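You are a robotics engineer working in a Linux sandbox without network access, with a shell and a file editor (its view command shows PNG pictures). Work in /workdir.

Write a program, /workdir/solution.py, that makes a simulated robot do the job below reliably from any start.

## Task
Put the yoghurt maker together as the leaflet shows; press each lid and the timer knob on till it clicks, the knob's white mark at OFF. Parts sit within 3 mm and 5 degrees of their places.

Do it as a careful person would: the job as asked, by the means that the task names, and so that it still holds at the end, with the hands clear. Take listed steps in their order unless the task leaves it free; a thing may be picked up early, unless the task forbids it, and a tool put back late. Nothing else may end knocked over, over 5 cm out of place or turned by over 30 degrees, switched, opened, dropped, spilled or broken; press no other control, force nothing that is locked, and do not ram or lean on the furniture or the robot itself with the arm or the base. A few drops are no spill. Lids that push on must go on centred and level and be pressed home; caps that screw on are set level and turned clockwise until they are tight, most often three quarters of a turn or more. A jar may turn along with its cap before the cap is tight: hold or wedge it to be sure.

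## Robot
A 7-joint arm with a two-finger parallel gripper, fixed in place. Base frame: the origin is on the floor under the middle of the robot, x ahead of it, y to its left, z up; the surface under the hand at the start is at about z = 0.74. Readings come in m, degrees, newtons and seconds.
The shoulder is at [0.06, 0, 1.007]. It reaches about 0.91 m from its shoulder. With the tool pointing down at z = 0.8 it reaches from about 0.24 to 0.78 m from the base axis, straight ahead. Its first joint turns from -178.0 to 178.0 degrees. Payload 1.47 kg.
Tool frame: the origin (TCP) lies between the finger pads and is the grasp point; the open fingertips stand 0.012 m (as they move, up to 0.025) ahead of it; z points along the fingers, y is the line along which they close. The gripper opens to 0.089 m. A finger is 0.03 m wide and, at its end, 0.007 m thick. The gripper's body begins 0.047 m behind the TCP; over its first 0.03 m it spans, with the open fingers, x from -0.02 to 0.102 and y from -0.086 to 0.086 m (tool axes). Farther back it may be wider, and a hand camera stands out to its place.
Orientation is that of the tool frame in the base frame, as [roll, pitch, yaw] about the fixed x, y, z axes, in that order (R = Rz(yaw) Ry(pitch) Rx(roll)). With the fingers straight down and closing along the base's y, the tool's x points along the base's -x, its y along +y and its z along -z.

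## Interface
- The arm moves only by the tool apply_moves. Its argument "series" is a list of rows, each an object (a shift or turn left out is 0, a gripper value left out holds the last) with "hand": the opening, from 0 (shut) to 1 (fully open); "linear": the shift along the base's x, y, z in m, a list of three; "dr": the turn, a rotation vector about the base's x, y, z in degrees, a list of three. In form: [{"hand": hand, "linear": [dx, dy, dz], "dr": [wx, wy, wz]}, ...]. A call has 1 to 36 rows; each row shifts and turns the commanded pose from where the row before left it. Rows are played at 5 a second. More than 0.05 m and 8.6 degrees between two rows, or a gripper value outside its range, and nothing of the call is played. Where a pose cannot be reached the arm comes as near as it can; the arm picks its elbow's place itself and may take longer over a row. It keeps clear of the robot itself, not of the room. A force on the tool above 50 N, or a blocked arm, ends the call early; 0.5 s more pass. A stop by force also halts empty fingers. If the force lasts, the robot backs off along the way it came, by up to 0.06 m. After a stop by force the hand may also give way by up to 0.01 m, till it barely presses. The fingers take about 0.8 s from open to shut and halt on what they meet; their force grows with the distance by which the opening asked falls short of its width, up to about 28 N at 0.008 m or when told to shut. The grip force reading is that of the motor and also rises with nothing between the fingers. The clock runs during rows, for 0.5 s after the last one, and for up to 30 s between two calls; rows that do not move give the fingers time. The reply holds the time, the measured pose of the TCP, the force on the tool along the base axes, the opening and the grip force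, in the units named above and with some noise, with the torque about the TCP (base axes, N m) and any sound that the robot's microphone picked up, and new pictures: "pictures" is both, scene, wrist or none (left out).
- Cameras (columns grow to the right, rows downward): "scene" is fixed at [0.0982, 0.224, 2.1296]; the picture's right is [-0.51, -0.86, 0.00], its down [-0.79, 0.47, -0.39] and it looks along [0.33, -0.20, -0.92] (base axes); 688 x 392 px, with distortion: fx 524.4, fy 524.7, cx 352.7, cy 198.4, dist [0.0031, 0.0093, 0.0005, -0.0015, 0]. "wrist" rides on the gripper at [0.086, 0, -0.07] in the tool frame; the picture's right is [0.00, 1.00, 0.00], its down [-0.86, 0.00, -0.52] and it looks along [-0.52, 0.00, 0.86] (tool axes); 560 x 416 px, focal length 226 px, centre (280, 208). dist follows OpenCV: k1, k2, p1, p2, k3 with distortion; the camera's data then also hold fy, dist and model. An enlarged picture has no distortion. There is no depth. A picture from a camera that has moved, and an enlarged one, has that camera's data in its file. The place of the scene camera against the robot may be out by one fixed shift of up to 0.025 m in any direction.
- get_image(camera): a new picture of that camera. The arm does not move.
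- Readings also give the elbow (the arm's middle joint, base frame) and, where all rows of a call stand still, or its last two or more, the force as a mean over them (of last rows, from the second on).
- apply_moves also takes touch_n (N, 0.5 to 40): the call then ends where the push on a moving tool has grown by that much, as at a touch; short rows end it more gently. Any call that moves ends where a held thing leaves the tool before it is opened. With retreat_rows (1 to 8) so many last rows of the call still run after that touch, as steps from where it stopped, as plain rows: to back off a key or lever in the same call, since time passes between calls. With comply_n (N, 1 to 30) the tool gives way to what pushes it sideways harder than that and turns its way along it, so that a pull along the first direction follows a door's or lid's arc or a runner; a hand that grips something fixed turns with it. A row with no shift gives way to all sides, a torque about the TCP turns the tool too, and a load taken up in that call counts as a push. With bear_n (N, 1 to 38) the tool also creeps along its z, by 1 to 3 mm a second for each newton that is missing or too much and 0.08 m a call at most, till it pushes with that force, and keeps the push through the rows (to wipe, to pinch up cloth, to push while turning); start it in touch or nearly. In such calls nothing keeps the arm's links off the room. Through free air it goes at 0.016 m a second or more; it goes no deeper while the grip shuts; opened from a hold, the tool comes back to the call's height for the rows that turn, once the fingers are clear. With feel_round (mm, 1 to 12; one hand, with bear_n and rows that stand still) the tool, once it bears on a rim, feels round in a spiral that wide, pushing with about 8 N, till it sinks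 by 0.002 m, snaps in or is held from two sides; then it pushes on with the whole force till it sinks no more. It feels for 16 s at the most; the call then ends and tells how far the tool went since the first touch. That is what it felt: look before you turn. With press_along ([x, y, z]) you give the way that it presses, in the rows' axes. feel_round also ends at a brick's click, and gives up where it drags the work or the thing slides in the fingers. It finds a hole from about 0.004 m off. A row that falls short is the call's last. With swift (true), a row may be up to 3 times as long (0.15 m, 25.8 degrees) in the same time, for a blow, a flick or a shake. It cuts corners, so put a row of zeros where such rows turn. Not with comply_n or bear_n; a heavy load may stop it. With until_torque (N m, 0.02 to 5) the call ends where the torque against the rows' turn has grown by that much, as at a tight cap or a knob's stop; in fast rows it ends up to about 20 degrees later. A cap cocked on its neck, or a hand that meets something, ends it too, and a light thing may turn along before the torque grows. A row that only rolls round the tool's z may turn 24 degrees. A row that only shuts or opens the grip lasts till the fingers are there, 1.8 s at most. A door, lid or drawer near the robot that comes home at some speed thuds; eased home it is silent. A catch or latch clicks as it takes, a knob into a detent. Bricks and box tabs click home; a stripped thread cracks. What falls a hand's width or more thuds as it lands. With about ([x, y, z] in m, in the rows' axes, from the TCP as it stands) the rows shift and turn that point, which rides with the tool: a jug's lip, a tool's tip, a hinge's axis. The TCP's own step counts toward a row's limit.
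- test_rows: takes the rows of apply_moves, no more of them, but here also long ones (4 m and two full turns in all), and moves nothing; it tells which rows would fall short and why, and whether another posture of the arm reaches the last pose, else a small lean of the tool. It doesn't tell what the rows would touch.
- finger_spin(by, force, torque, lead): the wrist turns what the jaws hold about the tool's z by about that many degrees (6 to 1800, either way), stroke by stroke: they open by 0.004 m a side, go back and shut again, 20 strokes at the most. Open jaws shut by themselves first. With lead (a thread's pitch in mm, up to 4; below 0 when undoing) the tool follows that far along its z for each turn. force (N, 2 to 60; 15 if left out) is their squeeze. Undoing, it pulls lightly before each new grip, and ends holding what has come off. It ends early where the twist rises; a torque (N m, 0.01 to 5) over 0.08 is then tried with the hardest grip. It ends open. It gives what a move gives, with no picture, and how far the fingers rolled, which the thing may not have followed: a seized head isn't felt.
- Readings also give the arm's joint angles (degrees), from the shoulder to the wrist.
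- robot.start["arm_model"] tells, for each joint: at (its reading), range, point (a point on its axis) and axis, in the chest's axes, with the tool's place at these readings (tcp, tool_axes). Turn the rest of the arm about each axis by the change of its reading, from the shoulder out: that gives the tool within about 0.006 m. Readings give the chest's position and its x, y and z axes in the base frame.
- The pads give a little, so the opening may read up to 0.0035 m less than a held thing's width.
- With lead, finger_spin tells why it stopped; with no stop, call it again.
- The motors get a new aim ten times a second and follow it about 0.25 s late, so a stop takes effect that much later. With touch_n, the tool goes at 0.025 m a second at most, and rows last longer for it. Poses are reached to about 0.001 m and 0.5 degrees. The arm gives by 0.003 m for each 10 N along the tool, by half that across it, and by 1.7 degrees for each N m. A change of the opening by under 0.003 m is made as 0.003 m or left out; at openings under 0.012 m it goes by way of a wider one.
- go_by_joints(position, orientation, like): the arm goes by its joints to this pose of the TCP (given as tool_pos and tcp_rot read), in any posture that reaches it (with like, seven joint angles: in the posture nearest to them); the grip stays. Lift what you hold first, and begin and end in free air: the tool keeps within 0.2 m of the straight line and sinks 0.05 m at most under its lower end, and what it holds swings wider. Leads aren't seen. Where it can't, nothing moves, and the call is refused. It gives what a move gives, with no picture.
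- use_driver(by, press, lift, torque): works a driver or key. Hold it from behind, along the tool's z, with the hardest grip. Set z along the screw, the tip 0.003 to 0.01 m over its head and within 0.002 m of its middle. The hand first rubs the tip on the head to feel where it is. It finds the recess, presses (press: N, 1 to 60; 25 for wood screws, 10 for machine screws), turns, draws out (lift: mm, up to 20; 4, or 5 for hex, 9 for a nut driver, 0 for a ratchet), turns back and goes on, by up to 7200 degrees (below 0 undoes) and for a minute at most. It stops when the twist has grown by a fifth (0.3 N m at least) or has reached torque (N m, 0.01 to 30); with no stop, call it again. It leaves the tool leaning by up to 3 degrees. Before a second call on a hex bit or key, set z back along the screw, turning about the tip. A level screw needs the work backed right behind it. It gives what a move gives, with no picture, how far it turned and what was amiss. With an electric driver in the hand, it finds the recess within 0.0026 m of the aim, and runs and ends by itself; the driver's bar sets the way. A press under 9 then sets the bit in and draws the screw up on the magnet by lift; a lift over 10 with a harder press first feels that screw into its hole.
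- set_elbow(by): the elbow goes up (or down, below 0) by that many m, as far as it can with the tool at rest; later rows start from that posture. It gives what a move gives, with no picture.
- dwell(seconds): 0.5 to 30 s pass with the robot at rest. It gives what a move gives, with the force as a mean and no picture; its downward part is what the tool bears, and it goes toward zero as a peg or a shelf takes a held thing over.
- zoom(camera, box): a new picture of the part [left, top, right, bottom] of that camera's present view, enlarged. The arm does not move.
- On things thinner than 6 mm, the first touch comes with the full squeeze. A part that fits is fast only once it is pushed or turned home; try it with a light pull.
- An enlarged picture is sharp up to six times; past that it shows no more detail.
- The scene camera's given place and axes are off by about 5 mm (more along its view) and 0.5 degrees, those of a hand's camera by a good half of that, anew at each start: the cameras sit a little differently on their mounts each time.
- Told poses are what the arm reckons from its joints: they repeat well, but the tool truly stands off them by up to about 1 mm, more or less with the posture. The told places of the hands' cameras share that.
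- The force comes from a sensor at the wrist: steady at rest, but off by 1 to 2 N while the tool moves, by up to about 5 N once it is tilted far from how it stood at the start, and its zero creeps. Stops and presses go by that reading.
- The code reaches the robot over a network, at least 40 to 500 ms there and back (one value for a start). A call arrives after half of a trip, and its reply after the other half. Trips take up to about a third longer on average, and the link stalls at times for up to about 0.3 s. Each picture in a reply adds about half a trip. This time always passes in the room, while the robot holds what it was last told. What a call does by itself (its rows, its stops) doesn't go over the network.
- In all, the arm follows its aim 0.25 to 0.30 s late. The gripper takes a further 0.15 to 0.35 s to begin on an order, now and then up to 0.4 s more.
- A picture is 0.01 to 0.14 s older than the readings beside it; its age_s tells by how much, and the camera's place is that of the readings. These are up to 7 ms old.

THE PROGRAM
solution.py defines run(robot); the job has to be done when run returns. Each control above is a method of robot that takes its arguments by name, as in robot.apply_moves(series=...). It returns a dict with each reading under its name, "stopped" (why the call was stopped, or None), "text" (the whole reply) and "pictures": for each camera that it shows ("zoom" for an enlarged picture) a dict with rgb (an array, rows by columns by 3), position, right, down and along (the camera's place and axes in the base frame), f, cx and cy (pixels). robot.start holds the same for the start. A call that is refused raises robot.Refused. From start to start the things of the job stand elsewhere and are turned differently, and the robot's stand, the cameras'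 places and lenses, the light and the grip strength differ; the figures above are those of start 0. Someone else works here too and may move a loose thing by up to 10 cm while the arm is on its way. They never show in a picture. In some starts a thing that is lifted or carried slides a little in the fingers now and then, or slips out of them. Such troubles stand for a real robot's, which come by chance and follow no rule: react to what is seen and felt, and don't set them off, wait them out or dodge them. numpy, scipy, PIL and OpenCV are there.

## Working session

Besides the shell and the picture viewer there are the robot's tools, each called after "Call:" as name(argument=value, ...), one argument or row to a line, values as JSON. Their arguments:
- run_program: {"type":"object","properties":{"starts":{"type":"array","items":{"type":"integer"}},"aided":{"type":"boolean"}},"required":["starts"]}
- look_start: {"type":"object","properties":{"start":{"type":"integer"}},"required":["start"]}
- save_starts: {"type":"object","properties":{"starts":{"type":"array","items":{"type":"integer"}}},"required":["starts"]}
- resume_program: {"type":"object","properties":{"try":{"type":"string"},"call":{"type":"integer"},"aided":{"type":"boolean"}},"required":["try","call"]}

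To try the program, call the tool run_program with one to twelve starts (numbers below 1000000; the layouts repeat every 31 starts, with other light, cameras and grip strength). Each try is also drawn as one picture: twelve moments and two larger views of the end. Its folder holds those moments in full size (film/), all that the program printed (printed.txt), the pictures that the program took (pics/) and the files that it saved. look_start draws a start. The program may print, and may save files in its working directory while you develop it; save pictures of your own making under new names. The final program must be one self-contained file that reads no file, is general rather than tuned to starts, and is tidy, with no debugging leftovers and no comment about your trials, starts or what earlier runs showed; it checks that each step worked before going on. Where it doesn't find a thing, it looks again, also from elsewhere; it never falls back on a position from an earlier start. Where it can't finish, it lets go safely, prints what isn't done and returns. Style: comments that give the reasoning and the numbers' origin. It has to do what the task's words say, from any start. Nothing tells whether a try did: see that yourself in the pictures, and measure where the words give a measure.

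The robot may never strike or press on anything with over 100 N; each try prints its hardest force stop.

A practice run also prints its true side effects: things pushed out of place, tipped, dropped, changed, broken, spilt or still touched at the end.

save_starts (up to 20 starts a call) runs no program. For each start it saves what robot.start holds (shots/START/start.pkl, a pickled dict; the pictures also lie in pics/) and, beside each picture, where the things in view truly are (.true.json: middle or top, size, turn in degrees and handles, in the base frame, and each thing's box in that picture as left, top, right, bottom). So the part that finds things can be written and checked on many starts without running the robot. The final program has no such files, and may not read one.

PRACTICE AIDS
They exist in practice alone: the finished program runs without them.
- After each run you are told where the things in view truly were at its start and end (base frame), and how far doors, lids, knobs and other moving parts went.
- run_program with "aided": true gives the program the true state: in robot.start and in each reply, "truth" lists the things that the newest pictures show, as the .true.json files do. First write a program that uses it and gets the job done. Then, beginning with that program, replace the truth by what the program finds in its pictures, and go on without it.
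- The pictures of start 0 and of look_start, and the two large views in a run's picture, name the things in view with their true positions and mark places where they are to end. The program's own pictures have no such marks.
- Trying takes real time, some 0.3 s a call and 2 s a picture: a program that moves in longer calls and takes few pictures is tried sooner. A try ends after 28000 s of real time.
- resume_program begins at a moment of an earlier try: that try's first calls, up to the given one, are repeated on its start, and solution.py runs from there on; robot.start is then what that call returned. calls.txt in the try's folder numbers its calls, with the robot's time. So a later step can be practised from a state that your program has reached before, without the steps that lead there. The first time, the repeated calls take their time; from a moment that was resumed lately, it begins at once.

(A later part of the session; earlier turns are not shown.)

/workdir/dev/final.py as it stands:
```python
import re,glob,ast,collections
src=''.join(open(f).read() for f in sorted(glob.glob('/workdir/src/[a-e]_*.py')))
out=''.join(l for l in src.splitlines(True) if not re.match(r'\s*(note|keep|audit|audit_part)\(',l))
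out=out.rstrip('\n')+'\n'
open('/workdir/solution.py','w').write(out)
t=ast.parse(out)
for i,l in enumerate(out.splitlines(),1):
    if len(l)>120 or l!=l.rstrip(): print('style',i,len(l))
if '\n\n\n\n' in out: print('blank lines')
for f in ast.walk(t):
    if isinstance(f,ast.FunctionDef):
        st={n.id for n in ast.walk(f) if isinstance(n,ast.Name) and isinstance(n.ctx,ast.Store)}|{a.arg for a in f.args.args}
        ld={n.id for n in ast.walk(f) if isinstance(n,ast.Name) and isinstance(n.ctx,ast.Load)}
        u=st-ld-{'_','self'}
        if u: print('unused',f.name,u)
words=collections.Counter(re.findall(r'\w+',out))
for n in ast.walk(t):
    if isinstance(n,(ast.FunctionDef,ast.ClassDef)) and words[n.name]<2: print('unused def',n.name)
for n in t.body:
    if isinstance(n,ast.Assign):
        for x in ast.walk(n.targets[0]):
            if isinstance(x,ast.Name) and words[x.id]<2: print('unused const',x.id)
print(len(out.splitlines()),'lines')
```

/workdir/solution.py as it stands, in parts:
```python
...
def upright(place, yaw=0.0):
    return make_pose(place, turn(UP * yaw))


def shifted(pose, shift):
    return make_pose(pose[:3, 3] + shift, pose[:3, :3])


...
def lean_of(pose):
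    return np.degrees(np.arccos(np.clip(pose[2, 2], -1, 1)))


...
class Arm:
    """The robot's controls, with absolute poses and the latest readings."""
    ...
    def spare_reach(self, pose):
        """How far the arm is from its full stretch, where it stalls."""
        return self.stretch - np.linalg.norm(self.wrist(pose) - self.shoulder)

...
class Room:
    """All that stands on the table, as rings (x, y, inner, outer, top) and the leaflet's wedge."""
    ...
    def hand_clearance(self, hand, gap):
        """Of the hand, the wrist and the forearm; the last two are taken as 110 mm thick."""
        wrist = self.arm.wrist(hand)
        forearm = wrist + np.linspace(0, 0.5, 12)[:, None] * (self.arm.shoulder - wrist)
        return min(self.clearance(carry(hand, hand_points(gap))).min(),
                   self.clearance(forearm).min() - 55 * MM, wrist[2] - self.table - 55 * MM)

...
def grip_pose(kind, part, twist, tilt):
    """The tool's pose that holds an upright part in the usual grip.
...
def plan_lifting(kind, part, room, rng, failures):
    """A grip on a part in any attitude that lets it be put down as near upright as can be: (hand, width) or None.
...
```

```bash
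cd /workdir && cat dev/t_k2.py; cat dev/lib.py | head -60; cat dev/debug.py | head -90; cat dev/brief.sh
```

```text
import importlib.util,sys,pickle,numpy as np,collections
from multiprocessing import Pool
def load(n,f):
    spec=importlib.util.spec_from_file_location(n,f); m=importlib.util.module_from_spec(spec); sys.modules[n]=m; spec.loader.exec_module(m); return m
new=load('new','/workdir/solution.py'); old=load('old','/workdir/safe/solution_028.py')
class Rb: pass
r=Rb(); r.start=pickle.load(open('shots/0/start.pkl','rb'))
def one(seed):
    g=np.random.default_rng(seed); out=[]
    bx,by,yaw=g.uniform(0.6,0.71),g.uniform(-0.1,0.12),180+g.uniform(-14,14)
    kx,ky,kyaw=g.uniform(0.33,0.53),g.uniform(-0.25,0.15),g.uniform(0,360)
    for m in (old,new):
        arm=m.Arm(r); base=m.upright([bx,by,0.74],yaw); knob=m.upright([kx,ky,0.74],kyaw)
        if m.apart(knob,base)<0.17 or np.linalg.norm(m.carry(base,m.SPINDLE)[:2]-[kx,ky])<0.08: return None
        room=m.Room(arm,0.74,base,np.array([[max(0.83,bx+0.14),-0.2],[max(0.83,bx+0.14),0.22]]),[(m.DOME,base@m.upright(m.UP*m.DOME_LEDGE))])
        goal=base@m.upright([m.SPINDLE[0],0,m.KNOB_SEAT],m.OFF_BEARING)
        p=m.plan_fitting(m.KNOB,knob,goal,room,40)
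        if p is None: out.append(None); continue
        h=goal@np.linalg.inv(knob)@p[0]
        nroom=new.Room(new.Arm(r),0.74,base,None,[(new.DOME,base@m.upright(m.UP*m.DOME_LEDGE))])
        out.append((round(180-m.lean_of(h)),int(round(m.twist_of(h)/30)*30),bool(nroom.in_sight(h,m.carry(goal,m.UP*m.KNOB.height)))))
    out.append(new.plan_fitting(new.KNOB,goal,goal,room,40) is not None)
    return out
if __name__=='__main__':
    with Pool(2) as p: R=[x for x in p.map(one,range(160)) if x]
    print(len(R)); print('old',collections.Counter(x[0] for x in R).most_common()); print('new',collections.Counter(x[1] for x in R).most_common()); print('return plan',collections.Counter(x[2] for x in R))
import json,glob,pickle,time,sys
for f in ('a_head','b_vision'): exec(compile(open(f'/workdir/src/{f}.py').read(),f,'exec'))
np.set_printoptions(precision=2,suppress=True,linewidth=200)
def raw(f):
    f=f.replace('.png','').replace('.json','')
    d=json.load(open(f+'.json')); d={k:(np.array(v) if isinstance(v,list) else v) for k,v in d.items()}
    d['rgb']=cv2.imread(f+'.png')[:,:,::-1].copy(); return d
NAME={'rack':'rack','jar':'jar','lid':'lid','cover':'dome','knob':'knob','base':'base','leaflet':'leaflet'}
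def truth(T):
    out={}
    for t in T:
        n=NAME.get(t['name'].split()[-1]); c=np.array(t['centre'],float); c[2]=t['foot_top_z'][0]
        if n=='base': a=np.radians(t['yaw']-90); c[:2]-=0.0272*np.array([np.cos(a),np.sin(a)])
        out.setdefault(n,[]).append(upright(c,t['yaw']-90))
    return out
def overlay(pic,kind,pose):
    im=pic.rgb.astype(np.uint8).copy(); pts,_=outline(pic,kind,pose)
    for p in pic.project(carry(pose,pts)): cv2.circle(im,(int(p[0]),int(p[1])),1,(255,0,0),-1)
    return im
MS=np.array([3*MM]*3+[0.4]*3)
def load(run):
    f=open(run+'/rec.pkl','rb'); out=[]
    while True:
        try: n,k,r=pickle.load(f)
        except EOFError: return out
        for p in (r.get('pictures') or {}).values(): p['rgb']=cv2.imdecode(p['rgb'],-1)
        out.append((n,k,r))
def alltruth(R):
    T={}
    for n,k,r in R:
        for name,ps in truth(r.get('truth') or []).items():
            for p in ps:
                L=T.setdefault(name,[])
                if all(apart(p,q)>0.01 for q in L): L.append(p)
    return T
KN={k.name:k for k in KINDS}; KN[None]=None
class Run:
    def __init__(s,run):
        s.d=sorted(glob.glob(f'runs/{run}*'))[0]; s.R=load(s.d); s.base,s.m,s.tc=pickle.load(open(s.d+'/cal.pkl','rb')); s.K={}
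        f=open(s.d+'/keep.pkl','rb')
        while True:
            try: k=pickle.load(f); s.K[k[-1]]=k
            except EOFError: break
    def pic(s,n):
        gap=[x[2]['finger_gap'] for x in s.R[:n] if 'finger_gap' in x[2]][-1]
        return Picture(list(s.R[n][2]['pictures'].values())[0],s.m,gap,s.tc)

# ---- dev only
import pickle as _pk, time as _tm
np.set_printoptions(precision=2,suppress=True,linewidth=200)
_NAME={'rack':'rack','jar':'jar','lid':'lid','cover':'dome','knob':'knob','base':'base','leaflet':'leaflet'}
class Rec:
    def __init__(s,r):
        s.r=r; s.start=r.start; s.Refused=r.Refused; s.n=0; s.truth=r.start.get('truth'); s.f=open('rec.pkl','wb'); s.log=open('log.txt','w'); s._save('start',{},r.start)
    def _save(s,name,k,rep):
        rep=dict(rep)
        if rep.get('pictures'): rep['pictures']={c:dict(p,rgb=cv2.imencode('.png',p['rgb'])[1]) for c,p in rep['pictures'].items()}
        _pk.dump((name,k,rep),s.f); s.f.flush()
    def __getattr__(s,name):
        f=getattr(s.r,name)
        def g(**k):
            s.n+=1
            try: rep=f(**k)
            except s.Refused as e: s._save('refused',k,{}); s.log.write(f'{s.n} REFUSED {name} {k} {e}\n'); raise
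            s._save(name,k,rep)
            if rep.get('truth'): s.truth=rep['truth']
            a={x:y for x,y in k.items() if x!='series'}
            if 'series' in k: a['n']=len(k['series']); a['d']=np.round(np.sum([r.get('linear',[0,0,0]) for r in k['series']],0)*1000,1).tolist(); a['h']=round(k['series'][-1].get('hand',-1)*88.8,1)
            extra=[l for l in rep['text'].split('\n') if not l.startswith(('t:','tool_pos','tcp_rot','wrist_force','moment','finger_gap','grip_force','joint','elbow','chest','truth'))]
            if name in('zoom','get_image'): s.log.write(f'{s.n} {name}\n')
            else: s.log.write(f"{s.n} {name[:5]} {a} t={rep.get('t')} p={rep.get('tool_pos')} F={rep.get('wrist_force')} gap={rep.get('finger_gap')} q={np.round(rep.get('joint angles',[0])).astype(int).tolist()} {' / '.join(extra)[:300]}\n")
            s.log.flush(); return rep
        return g
_R=[None]
def note(*a): print(f'[{_R[0].n}]',*[round(float(x),2) if isinstance(x,(float,np.floating)) else x for x in a],flush=True)
def keep(picture,kind,guess,pose):
    _pk.dump((picture.tool,picture.gap,kind.name if kind else None,guess,pose,_R[0].n),_R[1]); _R[1].flush()
def audit(kind,tool,held):
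    T=[t for t in (_R[0].truth or []) if _NAME.get(t['name'].split()[-1])==kind.name]
    if not T: return
    mid=carry(tool@held,UP*kind.height/2); t=min(T,key=lambda t:np.linalg.norm(mid-t['centre']))
    d=(np.array(t['centre'])-mid)*1000
    note('  truth' if np.linalg.norm(d)<2 and abs(t['tilt']-lean_of(tool@held))<2.5 else '  TRUTH OFF',d@tool[:3,:3],t['tilt'],round(lean_of(tool@held)))
def audit_part(kind,pose):
    T=[t for t in (_R[0].truth or []) if _NAME.get(t['name'].split()[-1])==kind.name]
    if pose is None or not T: note('FOUND',kind.name,None if pose is None else (carry(pose,kind.middle)*1000,round(lean_of(pose)))); return
    mid=carry(pose,UP*kind.height/2); t=min(T,key=lambda t:np.linalg.norm(mid-t['centre']))
    note('FOUND',kind.name,mid*1000,'lean',lean_of(pose),'err',(np.array(t['centre'])-mid)*1000,'true tilt',t['tilt'])
_run=run; _Job=Job; _J=[None]
class Job(_Job):
    def __init__(s,r): super().__init__(r); _J[0]=s
def run(robot):
    import sys
    sys.stdout=open('out.txt','w',buffering=1)
    robot=Rec(robot); _R[:]=[robot,open('keep.pkl','wb')]
    try: _run(robot)
    finally:
        j=_J[0]; _pk.dump((j.base,j.mount,j.table_colour),open('cal.pkl','wb')); sys.stdout.flush()
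#!/bin/bash
# one line per try of a run number
for d in runs/$1_start*; do f=$d/out.txt; [ -f $f ] || f=$d/printed.txt
echo "== $(basename $d): $(grep -E "Looking|DROP|Not done|together|Trace|Error" $f | sed -E 's/Looking again: //; s/\[[0-9]+\] === //; s/ \[.*//; s/is not where it was seen/lost/; s/The yoghurt maker is put together/OK/' | grep -v injected | uniq -c | sed 's/^ *1 //; s/^ *//' | tr '\n' ';' | cut -c1-700)"; done
```

```bash
cd /workdir && cat > dev/t_far.py <<'EOF'
import importlib.util,sys,pickle,numpy as np
def load(n,f):
    spec=importlib.util.spec_from_file_location(n,f); m=importlib.util.module_from_spec(spec); sys.modules[n]=m; spec.loader.exec_module(m); return m
m=load('new','/workdir/solution.py')
class Rb: pass
r=Rb(); r.start=pickle.load(open('shots/0/start.pkl','rb'))
arm=m.Arm(r); print(arm.shoulder,arm.stretch,arm.wrist_behind,arm.wrist_beside)
base=m.upright([0.703,-0.022,0.74],179)
for kind in m.KINDS:
    far=None
    for d in np.arange(0.8,1.02,0.01):
        b=np.radians(-35); p=m.upright([0.06+d*np.cos(b),d*np.sin(b),0.74])
        room=m.Room(arm,0.74,base,None,[])
        pl=m.plan_lifting(kind,p,room,np.random.default_rng(0),0)
        if pl is None: break
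        far=(d,180-m.lean_of(pl[0]))
    print(kind.name,far)
for tilt in range(40,91,5):
    for d in (0.937,):
        b=np.radians(-35); p=m.upright([0.06+d*np.cos(b),d*np.sin(b),0.74])
        h=m.grip_pose(m.JAR,p,0,tilt)
        print(tilt,round(arm.spare_reach(h),3),round(arm.spare_reach(m.shifted(h,m.UP*0.125)),3),round(room.hand_clearance(h,0.068),3))
EOF
python3 dev/t_far.py
python3 - <<'EOF'
import json,glob,numpy as np
D={}
for f in glob.glob('/workdir/shots/*/pics/*scene.true.json')+glob.glob('/workdir/shots/*/*scene.true.json'):
    T=json.load(open(f))
    T=T if isinstance(T,list) else T.get('things',T)
    for t in T:
        n=t['name'].split()[-1]; c=np.array(t['centre']); D.setdefault(n,[]).append(np.hypot(c[0]-0.06,c[1]))
for n,v in D.items(): print(n,len(v),np.round(np.sort(v)[::-1][:12],3))
EOF
```

```text
[0.06 0.   1.01] 0.6488544899332063 0.24676194 0.0760642789529862
rack (np.float64(0.9000000000000001), np.float64(59.999999999999986))
jar (np.float64(0.8900000000000001), np.float64(51.99999999999997))
lid (np.float64(0.8700000000000001), np.float64(55.99999999999997))
dome (np.float64(0.9000000000000001), np.float64(63.999999999999986))
knob (np.float64(0.8800000000000001), np.float64(55.99999999999997))
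40 -0.069 -0.069 0.15
45 -0.057 -0.054 0.13
50 -0.049 -0.041 0.109
55 -0.042 -0.031 0.087
60 -0.039 -0.024 0.065
65 -0.039 -0.019 0.041
70 -0.041 -0.017 0.018
75 -0.047 -0.018 -0.006
80 -0.055 -0.023 -0.03
85 -0.066 -0.03 -0.054
90 -0.057 -0.029 -0.002
base 16 [0.613 0.597 0.582 0.575 0.556 0.554 0.549 0.547 0.547 0.543 0.543 0.543]
rack 16 [0.85  0.768 0.677 0.675 0.674 0.67  0.667 0.657 0.656 0.653 0.653 0.651]
jar 80 [0.859 0.843 0.836 0.834 0.833 0.824 0.82  0.818 0.811 0.793 0.777 0.736]
cover 16 [0.732 0.716 0.701 0.7   0.699 0.697 0.696 0.695 0.693 0.69  0.683 0.683]
lid 80 [0.859 0.856 0.842 0.822 0.807 0.806 0.796 0.778 0.772 0.768 0.766 0.763]
knob 16 [0.535 0.46  0.43  0.398 0.38  0.377 0.375 0.365 0.353 0.349 0.348 0.341]
```

```bash
cd /workdir && python3 dev/final.py && cp solution.py safe/solution_031.py && cp -r src src_v6 && md5sum solution.py && sed -n 1,320p src/b_vision.py
```

```text
unused def run
1860 lines
a0848c05df365cdfac55ebda95b2630a  solution.py
# ------------------------------------------------------------------ pictures

class Picture:
    """A picture of the hand camera, with the camera's corrected place."""

    def __init__(self, data, mount, gap, table_colour=None):
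        self.rgb = data["rgb"].astype(np.float32)
        self.size = np.array(self.rgb.shape[1::-1])
        self.focal, self.centre = data["f"], np.array([data["cx"], data["cy"]])
        told = Rotation.from_matrix([data["right"], data["down"], data["along"]]).as_matrix()
        axes = told.T @ CAMERA_AXES
        self.tool = make_pose(data["position"] - axes @ CAMERA_PLACE, axes)
        self.gap = gap
        self.remount(mount)

        # Ratios of colours don't change with shade, and against the blue table
        # they don't change with the colour cast either. White lies at warm
        # +0.145 and tint 0, the glass at tint +0.02 to +0.07, the green parts at
        # tint +0.6, the lids at warm +0.8.
        self.smooth = cv2.GaussianBlur(self.rgb, (0, 0), 1.0)
        red, green, blue = np.moveaxis(np.log(self.smooth + 4), -1, 0)
        colour = np.stack([(red - blue) / 2, green - (red + blue) / 2])
        self.light = (red + green + blue) / 3
        self.table_colour = self._table_colour(colour) if table_colour is None else table_colour
        self.warm, self.tint = colour - self.table_colour[:, None, None]

    def _table_colour(self, colour):
        """The table is the bluest thing that fills much of a wide view."""
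        lit = colour[:, self.light > np.median(self.light) - 0.5]
        return np.median(lit[:, lit[0] < np.percentile(lit[0], 10) + 0.05], axis=1)

    def remount(self, mount):
        """`mount`: the camera's shift and turn off its nominal place (tool axes)."""
        self.eye = carry(self.tool, CAMERA_PLACE + mount[:3])
        self.axes = CAMERA_AXES @ (self.tool[:3, :3] @ turn(mount[3:])).T

    def project(self, points):
        seen = (points - self.eye) @ self.axes.T
        return self.centre + self.focal * seen[..., :2] / np.maximum(seen[..., 2:], 1e-3)

    def pixel_size(self, point):
        return (point - self.eye) @ self.axes[2] / self.focal

    def sample(self, image, pixels, outside=0.0):
        at = (pixels - 0.5).astype(np.float32)      # pixel centres lie at +0.5
        flat = at.reshape(len(at), -1, 2)
        values = cv2.remap(image.astype(np.float32), flat[..., 0], flat[..., 1],
                           cv2.INTER_LINEAR, borderValue=outside)
        return values.reshape(at.shape[:-1])

    @cached_property
    def clear(self):
        """Where the view is not blocked by the hand itself."""
        mask = np.ones(self.rgb.shape[:2], np.uint8)
        for box in finger_boxes(self.gap):
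            corners = self.project(carry(self.tool, box_points(box, 1.0)))
            cv2.fillConvexPoly(mask, cv2.convexHull(np.int32(corners.clip(-1e4, 1e4))), 0)
        # The camera's own bracket cuts the view off from 35 degrees below its axis on.
        mask[max(0, int(self.centre[1] + 0.7 * self.focal)):] = 0
        mask[:2], mask[-2:], mask[:, :2], mask[:, -2:] = 0, 0, 0, 0
        return mask

    def hide(self, kind, pose):
        """Takes a part in the foreground out of the clear view."""
        points = np.concatenate([circle(48) * (kind.radius + MM) + UP * z
                                 for z in (0, kind.solid[0][1] * MM)])
        pixels = self.project(carry(pose, points)).clip(-1e4, 1e4)
        cv2.fillConvexPoly(self.clear, cv2.convexHull(np.int32(pixels)), 0)

    @cached_property
    def masks(self):
        """Which pixels have the colour of the table and of each part."""
        plain = np.abs(self.tint) < 0.12
        blue = plain & (self.warm < 0.08) & (self.clear > 0)
        light = self.light - np.median(self.light[blue] if blue.any() else self.light)
        dark = light < -0.7
        green = (self.tint > 0.3) & (self.warm < 0.4)
        return {"table": blue & ~dark,
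                "white": plain & (self.warm > 0.09) & (light > -0.5),
                "rack": green, "dome": green,
                "lid": (self.warm > 0.45) & (self.tint > 0.15),
                "knob": (plain & (self.warm > 0.05)) * (-light / 0.5).clip(0, 1),
                "jar": np.where(plain & ~dark, self.tint / 0.04, 0).clip(-1, 1)}

    def evidence(self, name):
        """+1 where a pixel looks like this part, -1 where not, 0 where it can't tell.

        Glass in front of the rack has a tint of 0.1 to 0.2, the bare rack 0.3 or more.
        """
        if name == "jar":
            image = np.minimum((self.tint - 0.02) / 0.015, (0.27 - self.tint) / 0.05)
            image[self.smooth.max(-1) > 235] = 0        # the lamps' glints
        elif name == "lid":
            image = (self.warm - 0.28) / 0.08           # through glass a lid is half as warm
        elif name == "dome":
            image = (self.tint - 0.42) / 0.06           # the handle has 0.55, the rack under the dome 0.35
        else:
            image = 2.0 * self.masks[name] - 1
        return np.float32(image.clip(-1, 1) * self.clear)

    def contrast(self, name):
        """An image that is higher on this part than beside it.

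        It is linear in the pixel values where it can be, so that an edge lies
        halfway down the step, and scaled so that a plain edge is a step of 1.
        """
        red, green, blue = np.moveaxis(self.smooth, -1, 0)
        if name == "jar":       # greener than the table, less green than the rack
            return np.minimum(self.tint / 0.02, (0.45 - self.tint) / 0.1)
        if name == "lid":
            return ((red + green) / 2 - blue) / 40
        if name == "knob":
            return -(red + green + blue) / 100
        if name == "base":
            return (red - blue * np.exp(2 * self.table_colour[0])) / 20
        return (green - (red + blue) / 2) / 20


# ------------------------------------------------------------------ finding parts

CELL = 3 * MM
GRID = np.stack(np.meshgrid(np.arange(0.15, 1.05, CELL), np.arange(-0.8, 0.8, CELL),
                            indexing="ij"), -1)     # all that the arm can reach


class TopView:
    """Several pictures laid over each other as seen from straight above."""

    def __init__(self, pictures, table):
        self.pictures, self.table = pictures, table

    def layer(self, name, height):
        """A colour's share of each cell at that height, and where any picture sees."""
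        points = np.dstack([GRID, np.full(GRID.shape[:2], self.table + height)])
        total, seen = np.zeros((2,) + GRID.shape[:2], np.float32)
        for picture in self.pictures:
            pixels = picture.project(points)
            # Steep views smear tall things least, so they count most.
            rays = points - picture.eye
            weight = (rays[..., 2] ** 2 / (rays ** 2).sum(-1)) ** 3
            weight *= picture.sample(cv2.erode(picture.clear, np.ones((15, 15))), pixels)
            total += weight * picture.sample(picture.masks[name], pixels)
            seen += weight
        return total / np.maximum(seen, 1e-6), (seen > 1e-3).astype(np.float32)

    @staticmethod
    def mean(layer, inner, outer):
        """A layer's mean over a ring round each cell; 0 where under half is seen."""
        reach = int(outer / CELL) + 1
        distance = np.hypot(*np.mgrid[-reach:reach + 1, -reach:reach + 1]) * CELL
        ring = ((distance >= inner) & (distance <= outer)).astype(np.float32)
        total, seen = (cv2.filter2D(image, -1, ring / ring.sum(), borderType=cv2.BORDER_CONSTANT)
                       for image in layer)
        return np.where(seen > 0.5, total / np.maximum(seen, 0.5), 0)

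    @cached_property
    def margin(self):
        """How far each cell lies inside the table's edge."""
        blue = ndimage.binary_opening(self.layer("table", 0.0)[0] > 0.5, iterations=3)
        labels, count = ndimage.label(blue)
        top = np.zeros(blue.shape, np.uint8)
        if count:
            cells = np.argwhere(labels == 1 + np.bincount(labels[blue] - 1).argmax())
            cv2.fillConvexPoly(top, cv2.convexHull(np.int32(cells[:, ::-1])), 1)
        return ndimage.distance_transform_edt(np.pad(top, 1))[1:-1, 1:-1] * CELL

    def peaks(self, score, least, spacing, count):
        places = []
        score = cv2.GaussianBlur(score.astype(np.float32), (0, 0), 1.0)
        while len(places) < count and score.max() > least:
            near = np.linalg.norm(GRID - GRID.reshape(-1, 2)[score.argmax()], axis=-1) < spacing
            top = near & (score > 0.9 * score.max())
            places.append(np.append(GRID[top].mean(0), self.table))
            score[near] = 0
        return places

    def find_base(self, old=None):
        """A white ring with table round it; the timer sticks out on one side.

        The leaflet's corners look much like such a ring, so the timer and the
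        rim's round edge choose between the likeliest places. Jars hide much of
        the ring, so a filled base is only sought near its old place.
        """
        white, table = self.layer("white", RIM_EDGE), self.layer("table", RIM_EDGE)
        ring = (self.mean(white, 0.095, 0.108) * self.mean(table, 0.114, 0.13)
                * (1 - self.mean(table, 0, 0.095)))
        if old is not None:
            ring *= np.linalg.norm(GRID - old[:2, 3], axis=-1) < 0.12
        # Only the timer has table on both its sides; the leaflet is wider.
        white = self.mean(self.layer("white", DIAL_HEIGHT), 0, 0.026)
        table = self.mean(self.layer("table", DIAL_HEIGHT), 0, 0.012)
        probes = np.array([[0.138, 0, 0], [0.145, 0.052, 0], [0.145, -0.052, 0]])
        best, found = 0, None
        for place in self.peaks(ring, 0.15, 0.2, 4):
            cells = np.stack([carry(upright(place, yaw), probes)[:, :2] for yaw in range(360)])
            cells = ((cells - GRID[0, 0]) / CELL).T
            box, left, right = (ndimage.map_coordinates(image, cells[:, k], order=1)
                                for k, image in enumerate((white, table, table)))
            timer = box * (left + right) / 2
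            _, rim = fit_outline(self.pictures, None, upright(place), [8 * MM, 8 * MM, 3 * MM, 0, 0, 0])
            if timer.max() > 0.25 and timer.max() + rim > best:
                best = timer.max() + rim
                found = upright(place, heading(circle(360)[timer > 0.9 * timer.max()].sum(0)))
        return found

    def find(self, kind, count, base, least):
        """Rough poses of the parts of one kind that are loose on the table.

        Each is a patch of its colour and size. Table must show round it, which
        rules out the leaflet's drawings and whatever lies on other tables.
        `least` is the share of the patch that must have the colour.
        """
        # (height of the patch, its radius, the ring of table round it), in mm
        height, radius, inner, outer = np.array(
            {"rack": (21, 95, 103, 120), "jar": (35, 24, 42, 56), "lid": (12, 27, 36, 48),
             "dome": (88, 14, 28, 50), "knob": (12, 12, 22, 36)}[kind.name]) * MM
        own = self.layer(kind.name, height)
        score = self.mean(own, 0, radius) - self.mean(own, inner, outer).clip(0)
        score *= self.mean(self.layer("table", height), inner, outer) > 1.6 * least
        score *= self.margin > 25 * MM
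        score *= np.linalg.norm(GRID - base[:2, 3], axis=-1) > RIM_RADIUS + radius / 2
        places = self.peaks(score, least, 1.7 * radius, count)
        return [upright(p, self._rack_yaw(own[0], p) if kind is RACK else 0) for p in places]

    @staticmethod
    def _rack_yaw(green, place):
        """The holes are the five dips in the green along their circle."""
        cells = (place[:2] + HOLE_CIRCLE * circle(120)[:, :2] - GRID[0, 0]) / CELL
        wave = np.fft.fft(-ndimage.map_coordinates(green, cells.T, order=1))[JARS]
        return -np.degrees(np.angle(wave)) / JARS

    def find_leaflet(self, base):
        """The two ends of the leaflet's foot: the long straight edge of white near the base."""
        white, _ = self.layer("white", 0.0)
        local = carry(np.linalg.inv(base), np.dstack([GRID, GRID[..., 0]]))
        distance = np.linalg.norm(local[..., :2], axis=-1)
        # Seen aslant, the base's own white reaches 0.16 m out on the table.
        behind = (white > 0.5) & (distance > 0.17) & (distance < 0.4) & (local[..., 0] < 0)
        labels, count = ndimage.label(ndimage.binary_opening(
            ndimage.binary_closing(behind, iterations=2), iterations=2))
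        if not count:
            return None
        points = GRID[labels == 1 + np.bincount(labels[labels > 0] - 1).argmax()]
        hull = cv2.approxPolyDP(cv2.convexHull(np.float32(points)), 0.01, True)[:, 0]
        edges = [np.array(e) for e in zip(hull, np.roll(hull, 1, 0)) if np.linalg.norm(e[0] - e[1]) > 0.15]
        return min(edges, key=lambda e: np.linalg.norm(e.mean(0) - base[:2, 3]), default=None)


# ------------------------------------------------------------------ fitting outlines

def silhouette(picture, pose, profile, count=160):
    """Points (in the part's frame) along a round body's outline, and its normals in the picture."""
    points = np.concatenate([circle(96) * r + UP * z for r, z in profile]) * MM
    pixels = picture.project(carry(pose, points))
    hull = cv2.convexHull(np.float32(pixels), returnPoints=False).ravel()
    points, pixels = points[np.append(hull, hull[0])], pixels[np.append(hull, hull[0])]
    sides = np.diff(pixels, axis=0)
    lengths = np.linalg.norm(sides, axis=1)
    marks = np.append(0, np.cumsum(lengths))
    along = (np.arange(count) + 0.5) * marks[-1] / count
    side = np.searchsorted(marks, along) - 1
    share = ((along - marks[side]) / lengths[side])[:, None]
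    normals = sides[side][:, ::-1] * [1, -1] / lengths[side, None]
    normals *= np.sign(((pixels[side] - pixels.mean(0)) * normals).sum(1))[:, None]
    return points[side] * (1 - share) + points[side + 1] * share, normals


def brink(picture, pose, middle, radius, count):
    """The stretch of a circular edge whose wall is hidden, so that the top ends sharply.

    A negative radius stands for a hole.
    """
    outward = circle(count)
    points = middle + radius * outward
    world = carry(pose, points)
    pixels = picture.project(world)
    along = picture.project(carry(pose, points + np.cross(UP, outward) * 1e-4)) - pixels
    normals = along[:, ::-1] * [1, -1] / np.linalg.norm(along, axis=1, keepdims=True)
    ahead = picture.project(carry(pose, points + outward * 1e-4)) - pixels
    normals *= np.sign((ahead * normals).sum(1))[:, None]
    hidden = ((picture.eye - world) * (outward @ pose[:3, :3].T)).sum(1) < 0
    return points[hidden], normals[hidden]


def hole_middles(rack):
    return carry(rack, HOLE_CIRCLE * circle(JARS))


def outline(picture, kind, pose):
    """The edges of a part (None: the base) that this picture can show."""
    if kind is None:
        pieces = [brink(picture, pose, UP * RIM_EDGE, RIM_RADIUS, 160)]
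    elif kind is RACK:
        pieces = [brink(picture, pose, UP * RACK_TOP, RACK_RADIUS, 120)]
        pieces += [brink(picture, pose, middle + UP * RACK_TOP, -HOLE_RADIUS, 48)
                   for middle in hole_middles(np.eye(4))]
    else:
        pieces = [silhouette(picture, pose, kind.outline)]
    points, normals = (np.concatenate(column) for column in zip(*pieces))
    pixels = picture.project(carry(pose, points))
    free = np.ones(len(points), bool)
    for step in (-4, 4):
        free &= picture.sample(picture.clear, pixels + step * normals) > 0.99
    return points[free], normals[free]


def drop_across(picture, image, pixels, normals):
    """How far the image falls over 3 px outward."""
    return (picture.sample(image, pixels - 1.5 * normals, np.nan)
            - picture.sample(image, pixels + 1.5 * normals, np.nan))


def best_shift(picture, image, pixels, normals, reach):
    """The shift of a whole outline that lays most of it on edges, faint or strong."""
    best = np.zeros(2)
    for span in (reach, reach / 8):
        steps = np.linspace(-span, span, 25)
        shifts = best + np.stack(np.meshgrid(steps, steps), -1).reshape(-1, 2)
        blurred = cv2.GaussianBlur(image, (0, 0), max(0.5, span / 16))
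        drop = drop_across(picture, blurred, pixels + shifts[:, None], normals * max(1, span / 16))
```

```bash
cd /workdir && sed -n 320,605p src/b_vision.py
```

```text
        drop = drop_across(picture, blurred, pixels + shifts[:, None], normals * max(1, span / 16))
        best = shifts[np.tanh(2 * np.nan_to_num(drop)).sum(1).argmax()]
    return best


def trace(picture, image, pixels, normals, span):
    """The steepest fall along each normal: where it is, and whether it is a real edge."""
    steps = np.arange(-span, span + 0.25, 0.5)
    across = normals[:, None]
    drop = np.nan_to_num(drop_across(picture, image, pixels[:, None] + across * steps[:, None], across))
    drop = ndimage.gaussian_filter1d(drop, 1.0, axis=1, mode="nearest")
    peak, rows = drop.argmax(1), np.arange(len(drop))
    inner = peak.clip(1, len(steps) - 2)
    before, top, after = (drop[rows, inner + k] for k in (-1, 0, 1))
    nudge = ((after - before) / (2 * (2 * top - before - after) + 1e-9)).clip(-1, 1)
    return pixels + normals * (steps[inner] + 0.5 * nudge)[:, None], (top > 0.25) & (peak == inner)


class Edges:
    """The edges that a picture shows near a part's outline; `reach` lets the whole outline shift first."""

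    def __init__(self, picture, kind, pose, span, reach):
        points, normals = outline(picture, kind, pose)
        pixels, real = picture.project(carry(pose, points)), np.zeros(len(points), bool)
        if len(points) >= 20:
            image = picture.contrast(kind.name if kind else "base")
            if reach:
                size = picture.pixel_size(carry(pose, points).mean(0))
                pixels += best_shift(picture, image, pixels, normals, reach / size)
            pixels, real = trace(picture, image, pixels, normals, span)
        self.picture, self.sought = picture, len(points)
        self.points, self.normals, self.pixels = points[real], normals[real], pixels[real]

    def misses(self, pose):
        return ((self.picture.project(carry(pose, self.points)) - self.pixels) * self.normals).sum(1)


def support_of(edges, pose):
    """The share of the outline that lies within 1.5 px of an edge."""
    return sum(np.sum(np.abs(e.misses(pose)) < 1.5) for e in edges) / max(20, sum(e.sought for e in edges))


def fit_outline(pictures, kind, guess, spread, axes=None, reach=8 * MM):
    """Moves a part's model onto its edges in the pictures; returns its pose and its support.

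    `spread`: how far it may shift (m) along, and turn about, each of `axes`.
    """
    axes = np.eye(3) if axes is None else axes
    pivot = carry(guess, UP * (kind.tips if kind else 0))

    def moved(x):
        swing = turn(axes @ x[3:])
        return make_pose(pivot + axes @ x[:3] + swing @ (guess[:3, 3] - pivot), swing @ guess[:3, :3])

    pose = guess
    for stage, span in enumerate((5, 4, 2.5, 2.5)):
        edges = [Edges(picture, kind, pose, span, reach * (stage == 0)) for picture in pictures]
        pose = moved(least_squares(lambda x: np.concatenate([e.misses(moved(x)) for e in edges]),
                                   np.zeros(6), np.maximum(spread, 1e-6), 1.5 if stage == 0 else 0.8, 8))
    return pose, support_of(edges, pose)


def read_dial(picture, base, reach):
    """Finds the dial's words: their numbers in DIAL_WORDS and their places in the picture."""
    step = 0.2 * MM
    line = np.arange(-0.04 - reach, 0.04 + reach, step)
    x, y = np.meshgrid(SPINDLE[0] + line, line, indexing="ij")
    pixels = picture.project(carry(base, np.dstack([x, y, np.full_like(x, DIAL_HEIGHT)])))
    grey = picture.sample(picture.rgb[..., 1], pixels)
    clear = picture.sample(picture.clear, pixels)
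    # Ink is what is darker than its surroundings and under 3 mm thick.
    paper = cv2.morphologyEx(cv2.GaussianBlur(grey, (0, 0), 1), cv2.MORPH_CLOSE, np.ones((15, 15)))
    ink = (1 - grey / np.maximum(paper, 1) - 0.05).clip(0) * clear

    def window(word, margin):
        return (np.abs(x - word[0]) < word[2] + margin) & (np.abs(y - word[1]) < word[3] + margin)

    pattern = sum(2.0 * window(word, 0) - window(word, 2 * MM) for word in DIAL_WORDS)
    border = int(reach / step)
    match = cv2.matchTemplate(np.float32(ink), np.float32(pattern[border:-border, border:-border]), cv2.TM_CCORR)
    offset = (np.array(np.unravel_index(match.argmax(), match.shape)) - border) * step
    numbers, places = [], []
    for number, word in enumerate(DIAL_WORDS):
        word = word + np.append(offset, [0, 0])
        for _ in range(3):
            inside = window(word, 1.2 * MM)
            weight = ink * inside + 1e-9
            word[:2] = np.average(x, weights=weight), np.average(y, weights=weight)
        # A word counts if it is wholly in view, with bare white dial round it.
        frame = window(word, 2 * MM) & ~inside
        if (inside.any() and clear[inside].min() > 0.99 and ink[inside].mean() > 0.015
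                and ink[frame].mean() < 0.15 * ink[inside].mean()
                and np.abs(word[:2] - DIAL_WORDS[number, :2] - offset).max() < 2 * MM):
            numbers.append(number)
            places.append(picture.project(carry(base, [word[0], word[1], DIAL_HEIGHT])))
    return numbers, np.reshape(places, (-1, 2))


def fit_base(pictures, base, mount, spread, reach=10 * MM):
    """Fits the base's rim and dial in all pictures, and the camera's mount along with them.

    `spread`: how far off the base's x, y, z and yaw and the mount's six values may be.
    Returns the base's pose, the mount, the share of the rim on edges and the
    number of words that agree.
    """
    start = np.concatenate([base[:3, 3], [yaw_of(base)], mount])
    spread = np.maximum(spread, 1e-7)
    words = np.column_stack([DIAL_WORDS[:, :2], np.full(len(DIAL_WORDS), DIAL_HEIGHT)])

    def base_for(x):
        for picture in pictures:
            picture.remount(x[4:])
        return upright(x[:3], x[3])

    def word_misses(base):
        return np.concatenate([picture.project(carry(base, words[numbers])) - places
                               for picture, (numbers, places) in zip(pictures, dials)])

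    def residuals(x):
        base = base_for(x)      # a word is as telling as five edge points
        return np.concatenate([e.misses(base) for e in edges] + [word_misses(base).ravel()] * 5)

    base = base_for(start)
    for stage, span in enumerate((6, 4, 2.5)):
        edges = [Edges(picture, None, base, span, reach * (stage == 0)) for picture in pictures]
        dials = [read_dial(picture, base, reach if stage < 2 else 3 * MM) for picture in pictures]
        x = least_squares(residuals, start, spread, (3, 1.5, 0.8)[stage], 8)
        base = base_for(x)
    return base, x[4:], support_of(edges, base), int(np.sum(np.linalg.norm(word_misses(base), axis=1) < 2.5))


def read_mark(picture, knob):
    """The knob's pose, turned so that its x axis runs out along the white mark; None if that isn't seen.

    The mark is a bar 2.4 mm wide. A finger's shadow may dim a part of it, so
    each cut across it is judged by itself.
    """
    along, across = np.arange(4, 11.1, 0.25) * MM, np.linspace(-3, 3, 61) * MM
    strip = np.stack(np.meshgrid(along, across, KNOB.height, indexing="ij"), -1)[:, :, 0]

    def cuts(yaw):
        """How much lighter than both its ends each cut is; NaN where the hand hides it."""
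        pixels = picture.project(carry(knob @ upright(np.zeros(3), yaw), strip))
        light = picture.sample(picture.light, pixels)
        light[picture.sample(picture.clear, pixels).min(1) < 0.99] = np.nan
        return light - np.maximum(light[:, :1], light[:, -1:])

    yaw = max(range(0, 360, 3), key=lambda yaw: np.nansum(cuts(yaw)[:, 25:36]))
    light = cuts(yaw)
    seen = light.max(1) > 0.4       # half as bright again; in the open it is over twice as bright
    if seen.mean() < 0.7:
        return None
    weights = (light[seen] - light[seen].max(1, keepdims=True) / 2).clip(0)
    slope = np.polyfit(along[seen], weights @ across / weights.sum(1), 1)[0]
    return knob @ upright(np.zeros(3), yaw + np.degrees(np.arctan(slope)))


# ------------------------------------------------------------------ fallen parts

@cache
def skin(kind):
    """Patches of equal area over a part's coloured surface: their middles and normals."""
    def spiral(count):      # the golden angle spreads points evenly
        angles = np.arange(count) * np.pi * (3 - np.sqrt(5))
        return np.stack([np.cos(angles), np.sin(angles), 0 * angles], 1), (np.arange(count)[:, None] + 0.5) / count

    if kind is RACK:
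        outward, share = spiral(500)
        points = outward * np.sqrt(share) * RACK_RADIUS
        points = points[np.linalg.norm(points[:, None] - hole_middles(np.eye(4)), axis=-1).min(1) > HOLE_RADIUS]
        return points + UP * RACK_TOP, np.tile(UP, (len(points), 1))
    radii, heights = np.array(kind.outline).T * MM
    length = heights[-1] - heights[0]
    outward, share = spiral(int(300 * length / (length + radii[1])))
    levels = heights[0] + share * length
    points, normals = [outward * np.interp(levels, heights, radii) + UP * levels], [outward]
    outward, share = spiral((300 - len(outward)) // 2)
    for end in (0, -1):
        points.append(outward * np.sqrt(share) * radii[end] + UP * heights[end])
        normals.append(np.tile(UP, (len(outward), 1)))
    return np.concatenate(points), np.concatenate(normals)


def fit_solid(pictures, kind, low, high):
    """Finds a part in any attitude, with its middle between two corners.

    It is laid so as to cover as much of its colour as it can in all pictures, and
    nothing else: the best of many random poses climb in ever smaller steps, and
    the worst drop out. Returns the pose and the mean evidence under it.
    """
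    points, normals = skin(kind)
    middle, rng = points.mean(0), np.random.default_rng(0)
    points, size = points - middle, np.linalg.norm(points - middle, axis=1).max()
    evidence = [picture.evidence(kind.name) for picture in pictures]

    def rate(places, axes, blur):
        world, facing = places[:, None] + points @ axes.transpose(0, 2, 1), normals @ axes.transpose(0, 2, 1)
        covered, area = 0, 0
        for picture, image in zip(pictures, evidence):
            rays = picture.eye - world
            seen = np.abs((facing * rays).sum(-1)) / (rays ** 2).sum(-1) ** 1.5     # a patch's solid angle
            image = cv2.GaussianBlur(image, (0, 0), blur / picture.pixel_size((low + high) / 2))
            covered, area = covered + (seen * picture.sample(image, picture.project(world))).sum(1), area + seen.sum(1)
        return covered, area

    places, axes = rng.uniform(low, high, (8000, 3)), Rotation.random(8000, rng).as_matrix()
    score, area = rate(places, axes, 4 * MM)
    for step, count in zip(np.geomspace(8, 0.3, 24) * MM, np.geomspace(150, 6, 24).astype(int)):
        best = np.argsort(-score)[:count]
        jumps = rng.normal(size=(count, 16, 6)) * step
        jumps[:, 0] = 0
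        places = (places[best, None] + jumps[..., :3]).reshape(-1, 3).clip(low, high)
        axes = turn(np.degrees(jumps[..., 3:].reshape(-1, 3) / size)) @ axes[best].repeat(16, 0)
        score, area = rate(places, axes, max(step / 2, 1.2 * MM))
        best = score.reshape(count, 16).argmax(1) + 16 * np.arange(count)
        places, axes, score, area = places[best], axes[best], score[best], area[best]
    best = score.argmax()
    return make_pose(places[best] - axes[best] @ middle, axes[best]), score[best] / area[best]


def right_way(picture, kind, pose):
    """Above 0 if the end that faces the camera looks as it should, below 0 if like the other end."""
    view = picture.eye - carry(pose, kind.middle)
    facing = view @ pose[:3, 2] / np.linalg.norm(view)
    disc = np.concatenate([circle(60) * share for share in (0.2, 0.4, 0.57, 0.72, 0.85)])
    pixels = picture.project(carry(pose, disc * kind.radius + UP * kind.height * (facing > 0)))
    clear = picture.sample(picture.clear, pixels) > 0.99
    if kind not in (LID, KNOB) or abs(facing) < 0.2 or clear.mean() < 0.7:
        return 0.0
    light, (x, y) = picture.sample(picture.light, pixels)[clear], disc[clear, :2].T
    if kind is KNOB:        # the mark is over twice as bright as the knob
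        top = light.max() - np.median(light) > 0.6
    else:                   # a lid's top is lit evenly to within 7%; its hollow has shadows of 11% and more
        terms = np.stack([x ** 0, x, y, x * x, y * y, x * y], 1)
        top = np.std(light - terms @ np.linalg.lstsq(terms, light, rcond=None)[0]) < 0.09
    return facing if top else -facing


def find_fallen(pictures, kind, low, high, table):
    """The pose of a part that may lie in any way, with its middle between two corners, or None.

    Its colour gives the place and roughly the axis. The outlines then choose
    between that pose, its reverse, and the ways of resting on the table there.
    """
    rough, evidence = fit_solid(pictures, kind, low, high)
    note("solid", kind.name, carry(rough, kind.middle) / MM, lean_of(rough), evidence)
    if evidence < 0.3:
        return None
    middle = carry(rough, kind.middle)

    def turned(axes):
        return make_pose(middle - axes @ kind.middle, axes)

    tilted = [rough, turned(rough[:3, :3] @ turn([180, 0, 0]))]
    level = [turned(np.eye(3)), turned(turn([180, 0, 0]))]
    if kind is KNOB:        # it is nearly as long as wide, so its colour doesn't show its axis
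        level += [turned(turn(UP * yaw) @ turn([0, 90, 0])) for yaw in range(0, 360, 30)]
        tilted += level
    elif kind is DOME:      # nor does this one's handle
        tilted = level
    else:
        level = tilted
    guesses = [(pose, [3 * MM] * 3 + [8, 8, 8], 0.0) for pose in tilted]
    # Resting is the likelier way, and fits with less freedom, so it gets a lead.
    guesses += [(pose, [3 * MM, 3 * MM, 0, 0, 0, 10], 0.15) for pose in (settled(kind, p, table) for p in level)
                if np.linalg.norm(carry(pose, kind.middle) - middle) < 10 * MM]
    best, found = -np.inf, None
    for guess, spread, lead in guesses:
        if kind.rolls or lean_of(guess) < 60:
            pose, support = fit_outline(pictures, kind, guess, spread, reach=6 * MM)
            if support < 0.45:      # glass before the rack and other glass has no clean outline
                if lead or kind is not JAR:
                    continue
                pose, support = guess, 0.3
            score = support + lead + 0.07 * pose[2, 2] + 0.2 * sum(right_way(p, kind, pose) for p in pictures)
            note("  guess", lean_of(guess), lean_of(pose), lead, support, score)
            if score > best:
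                best, found = score, pose
    return found
```

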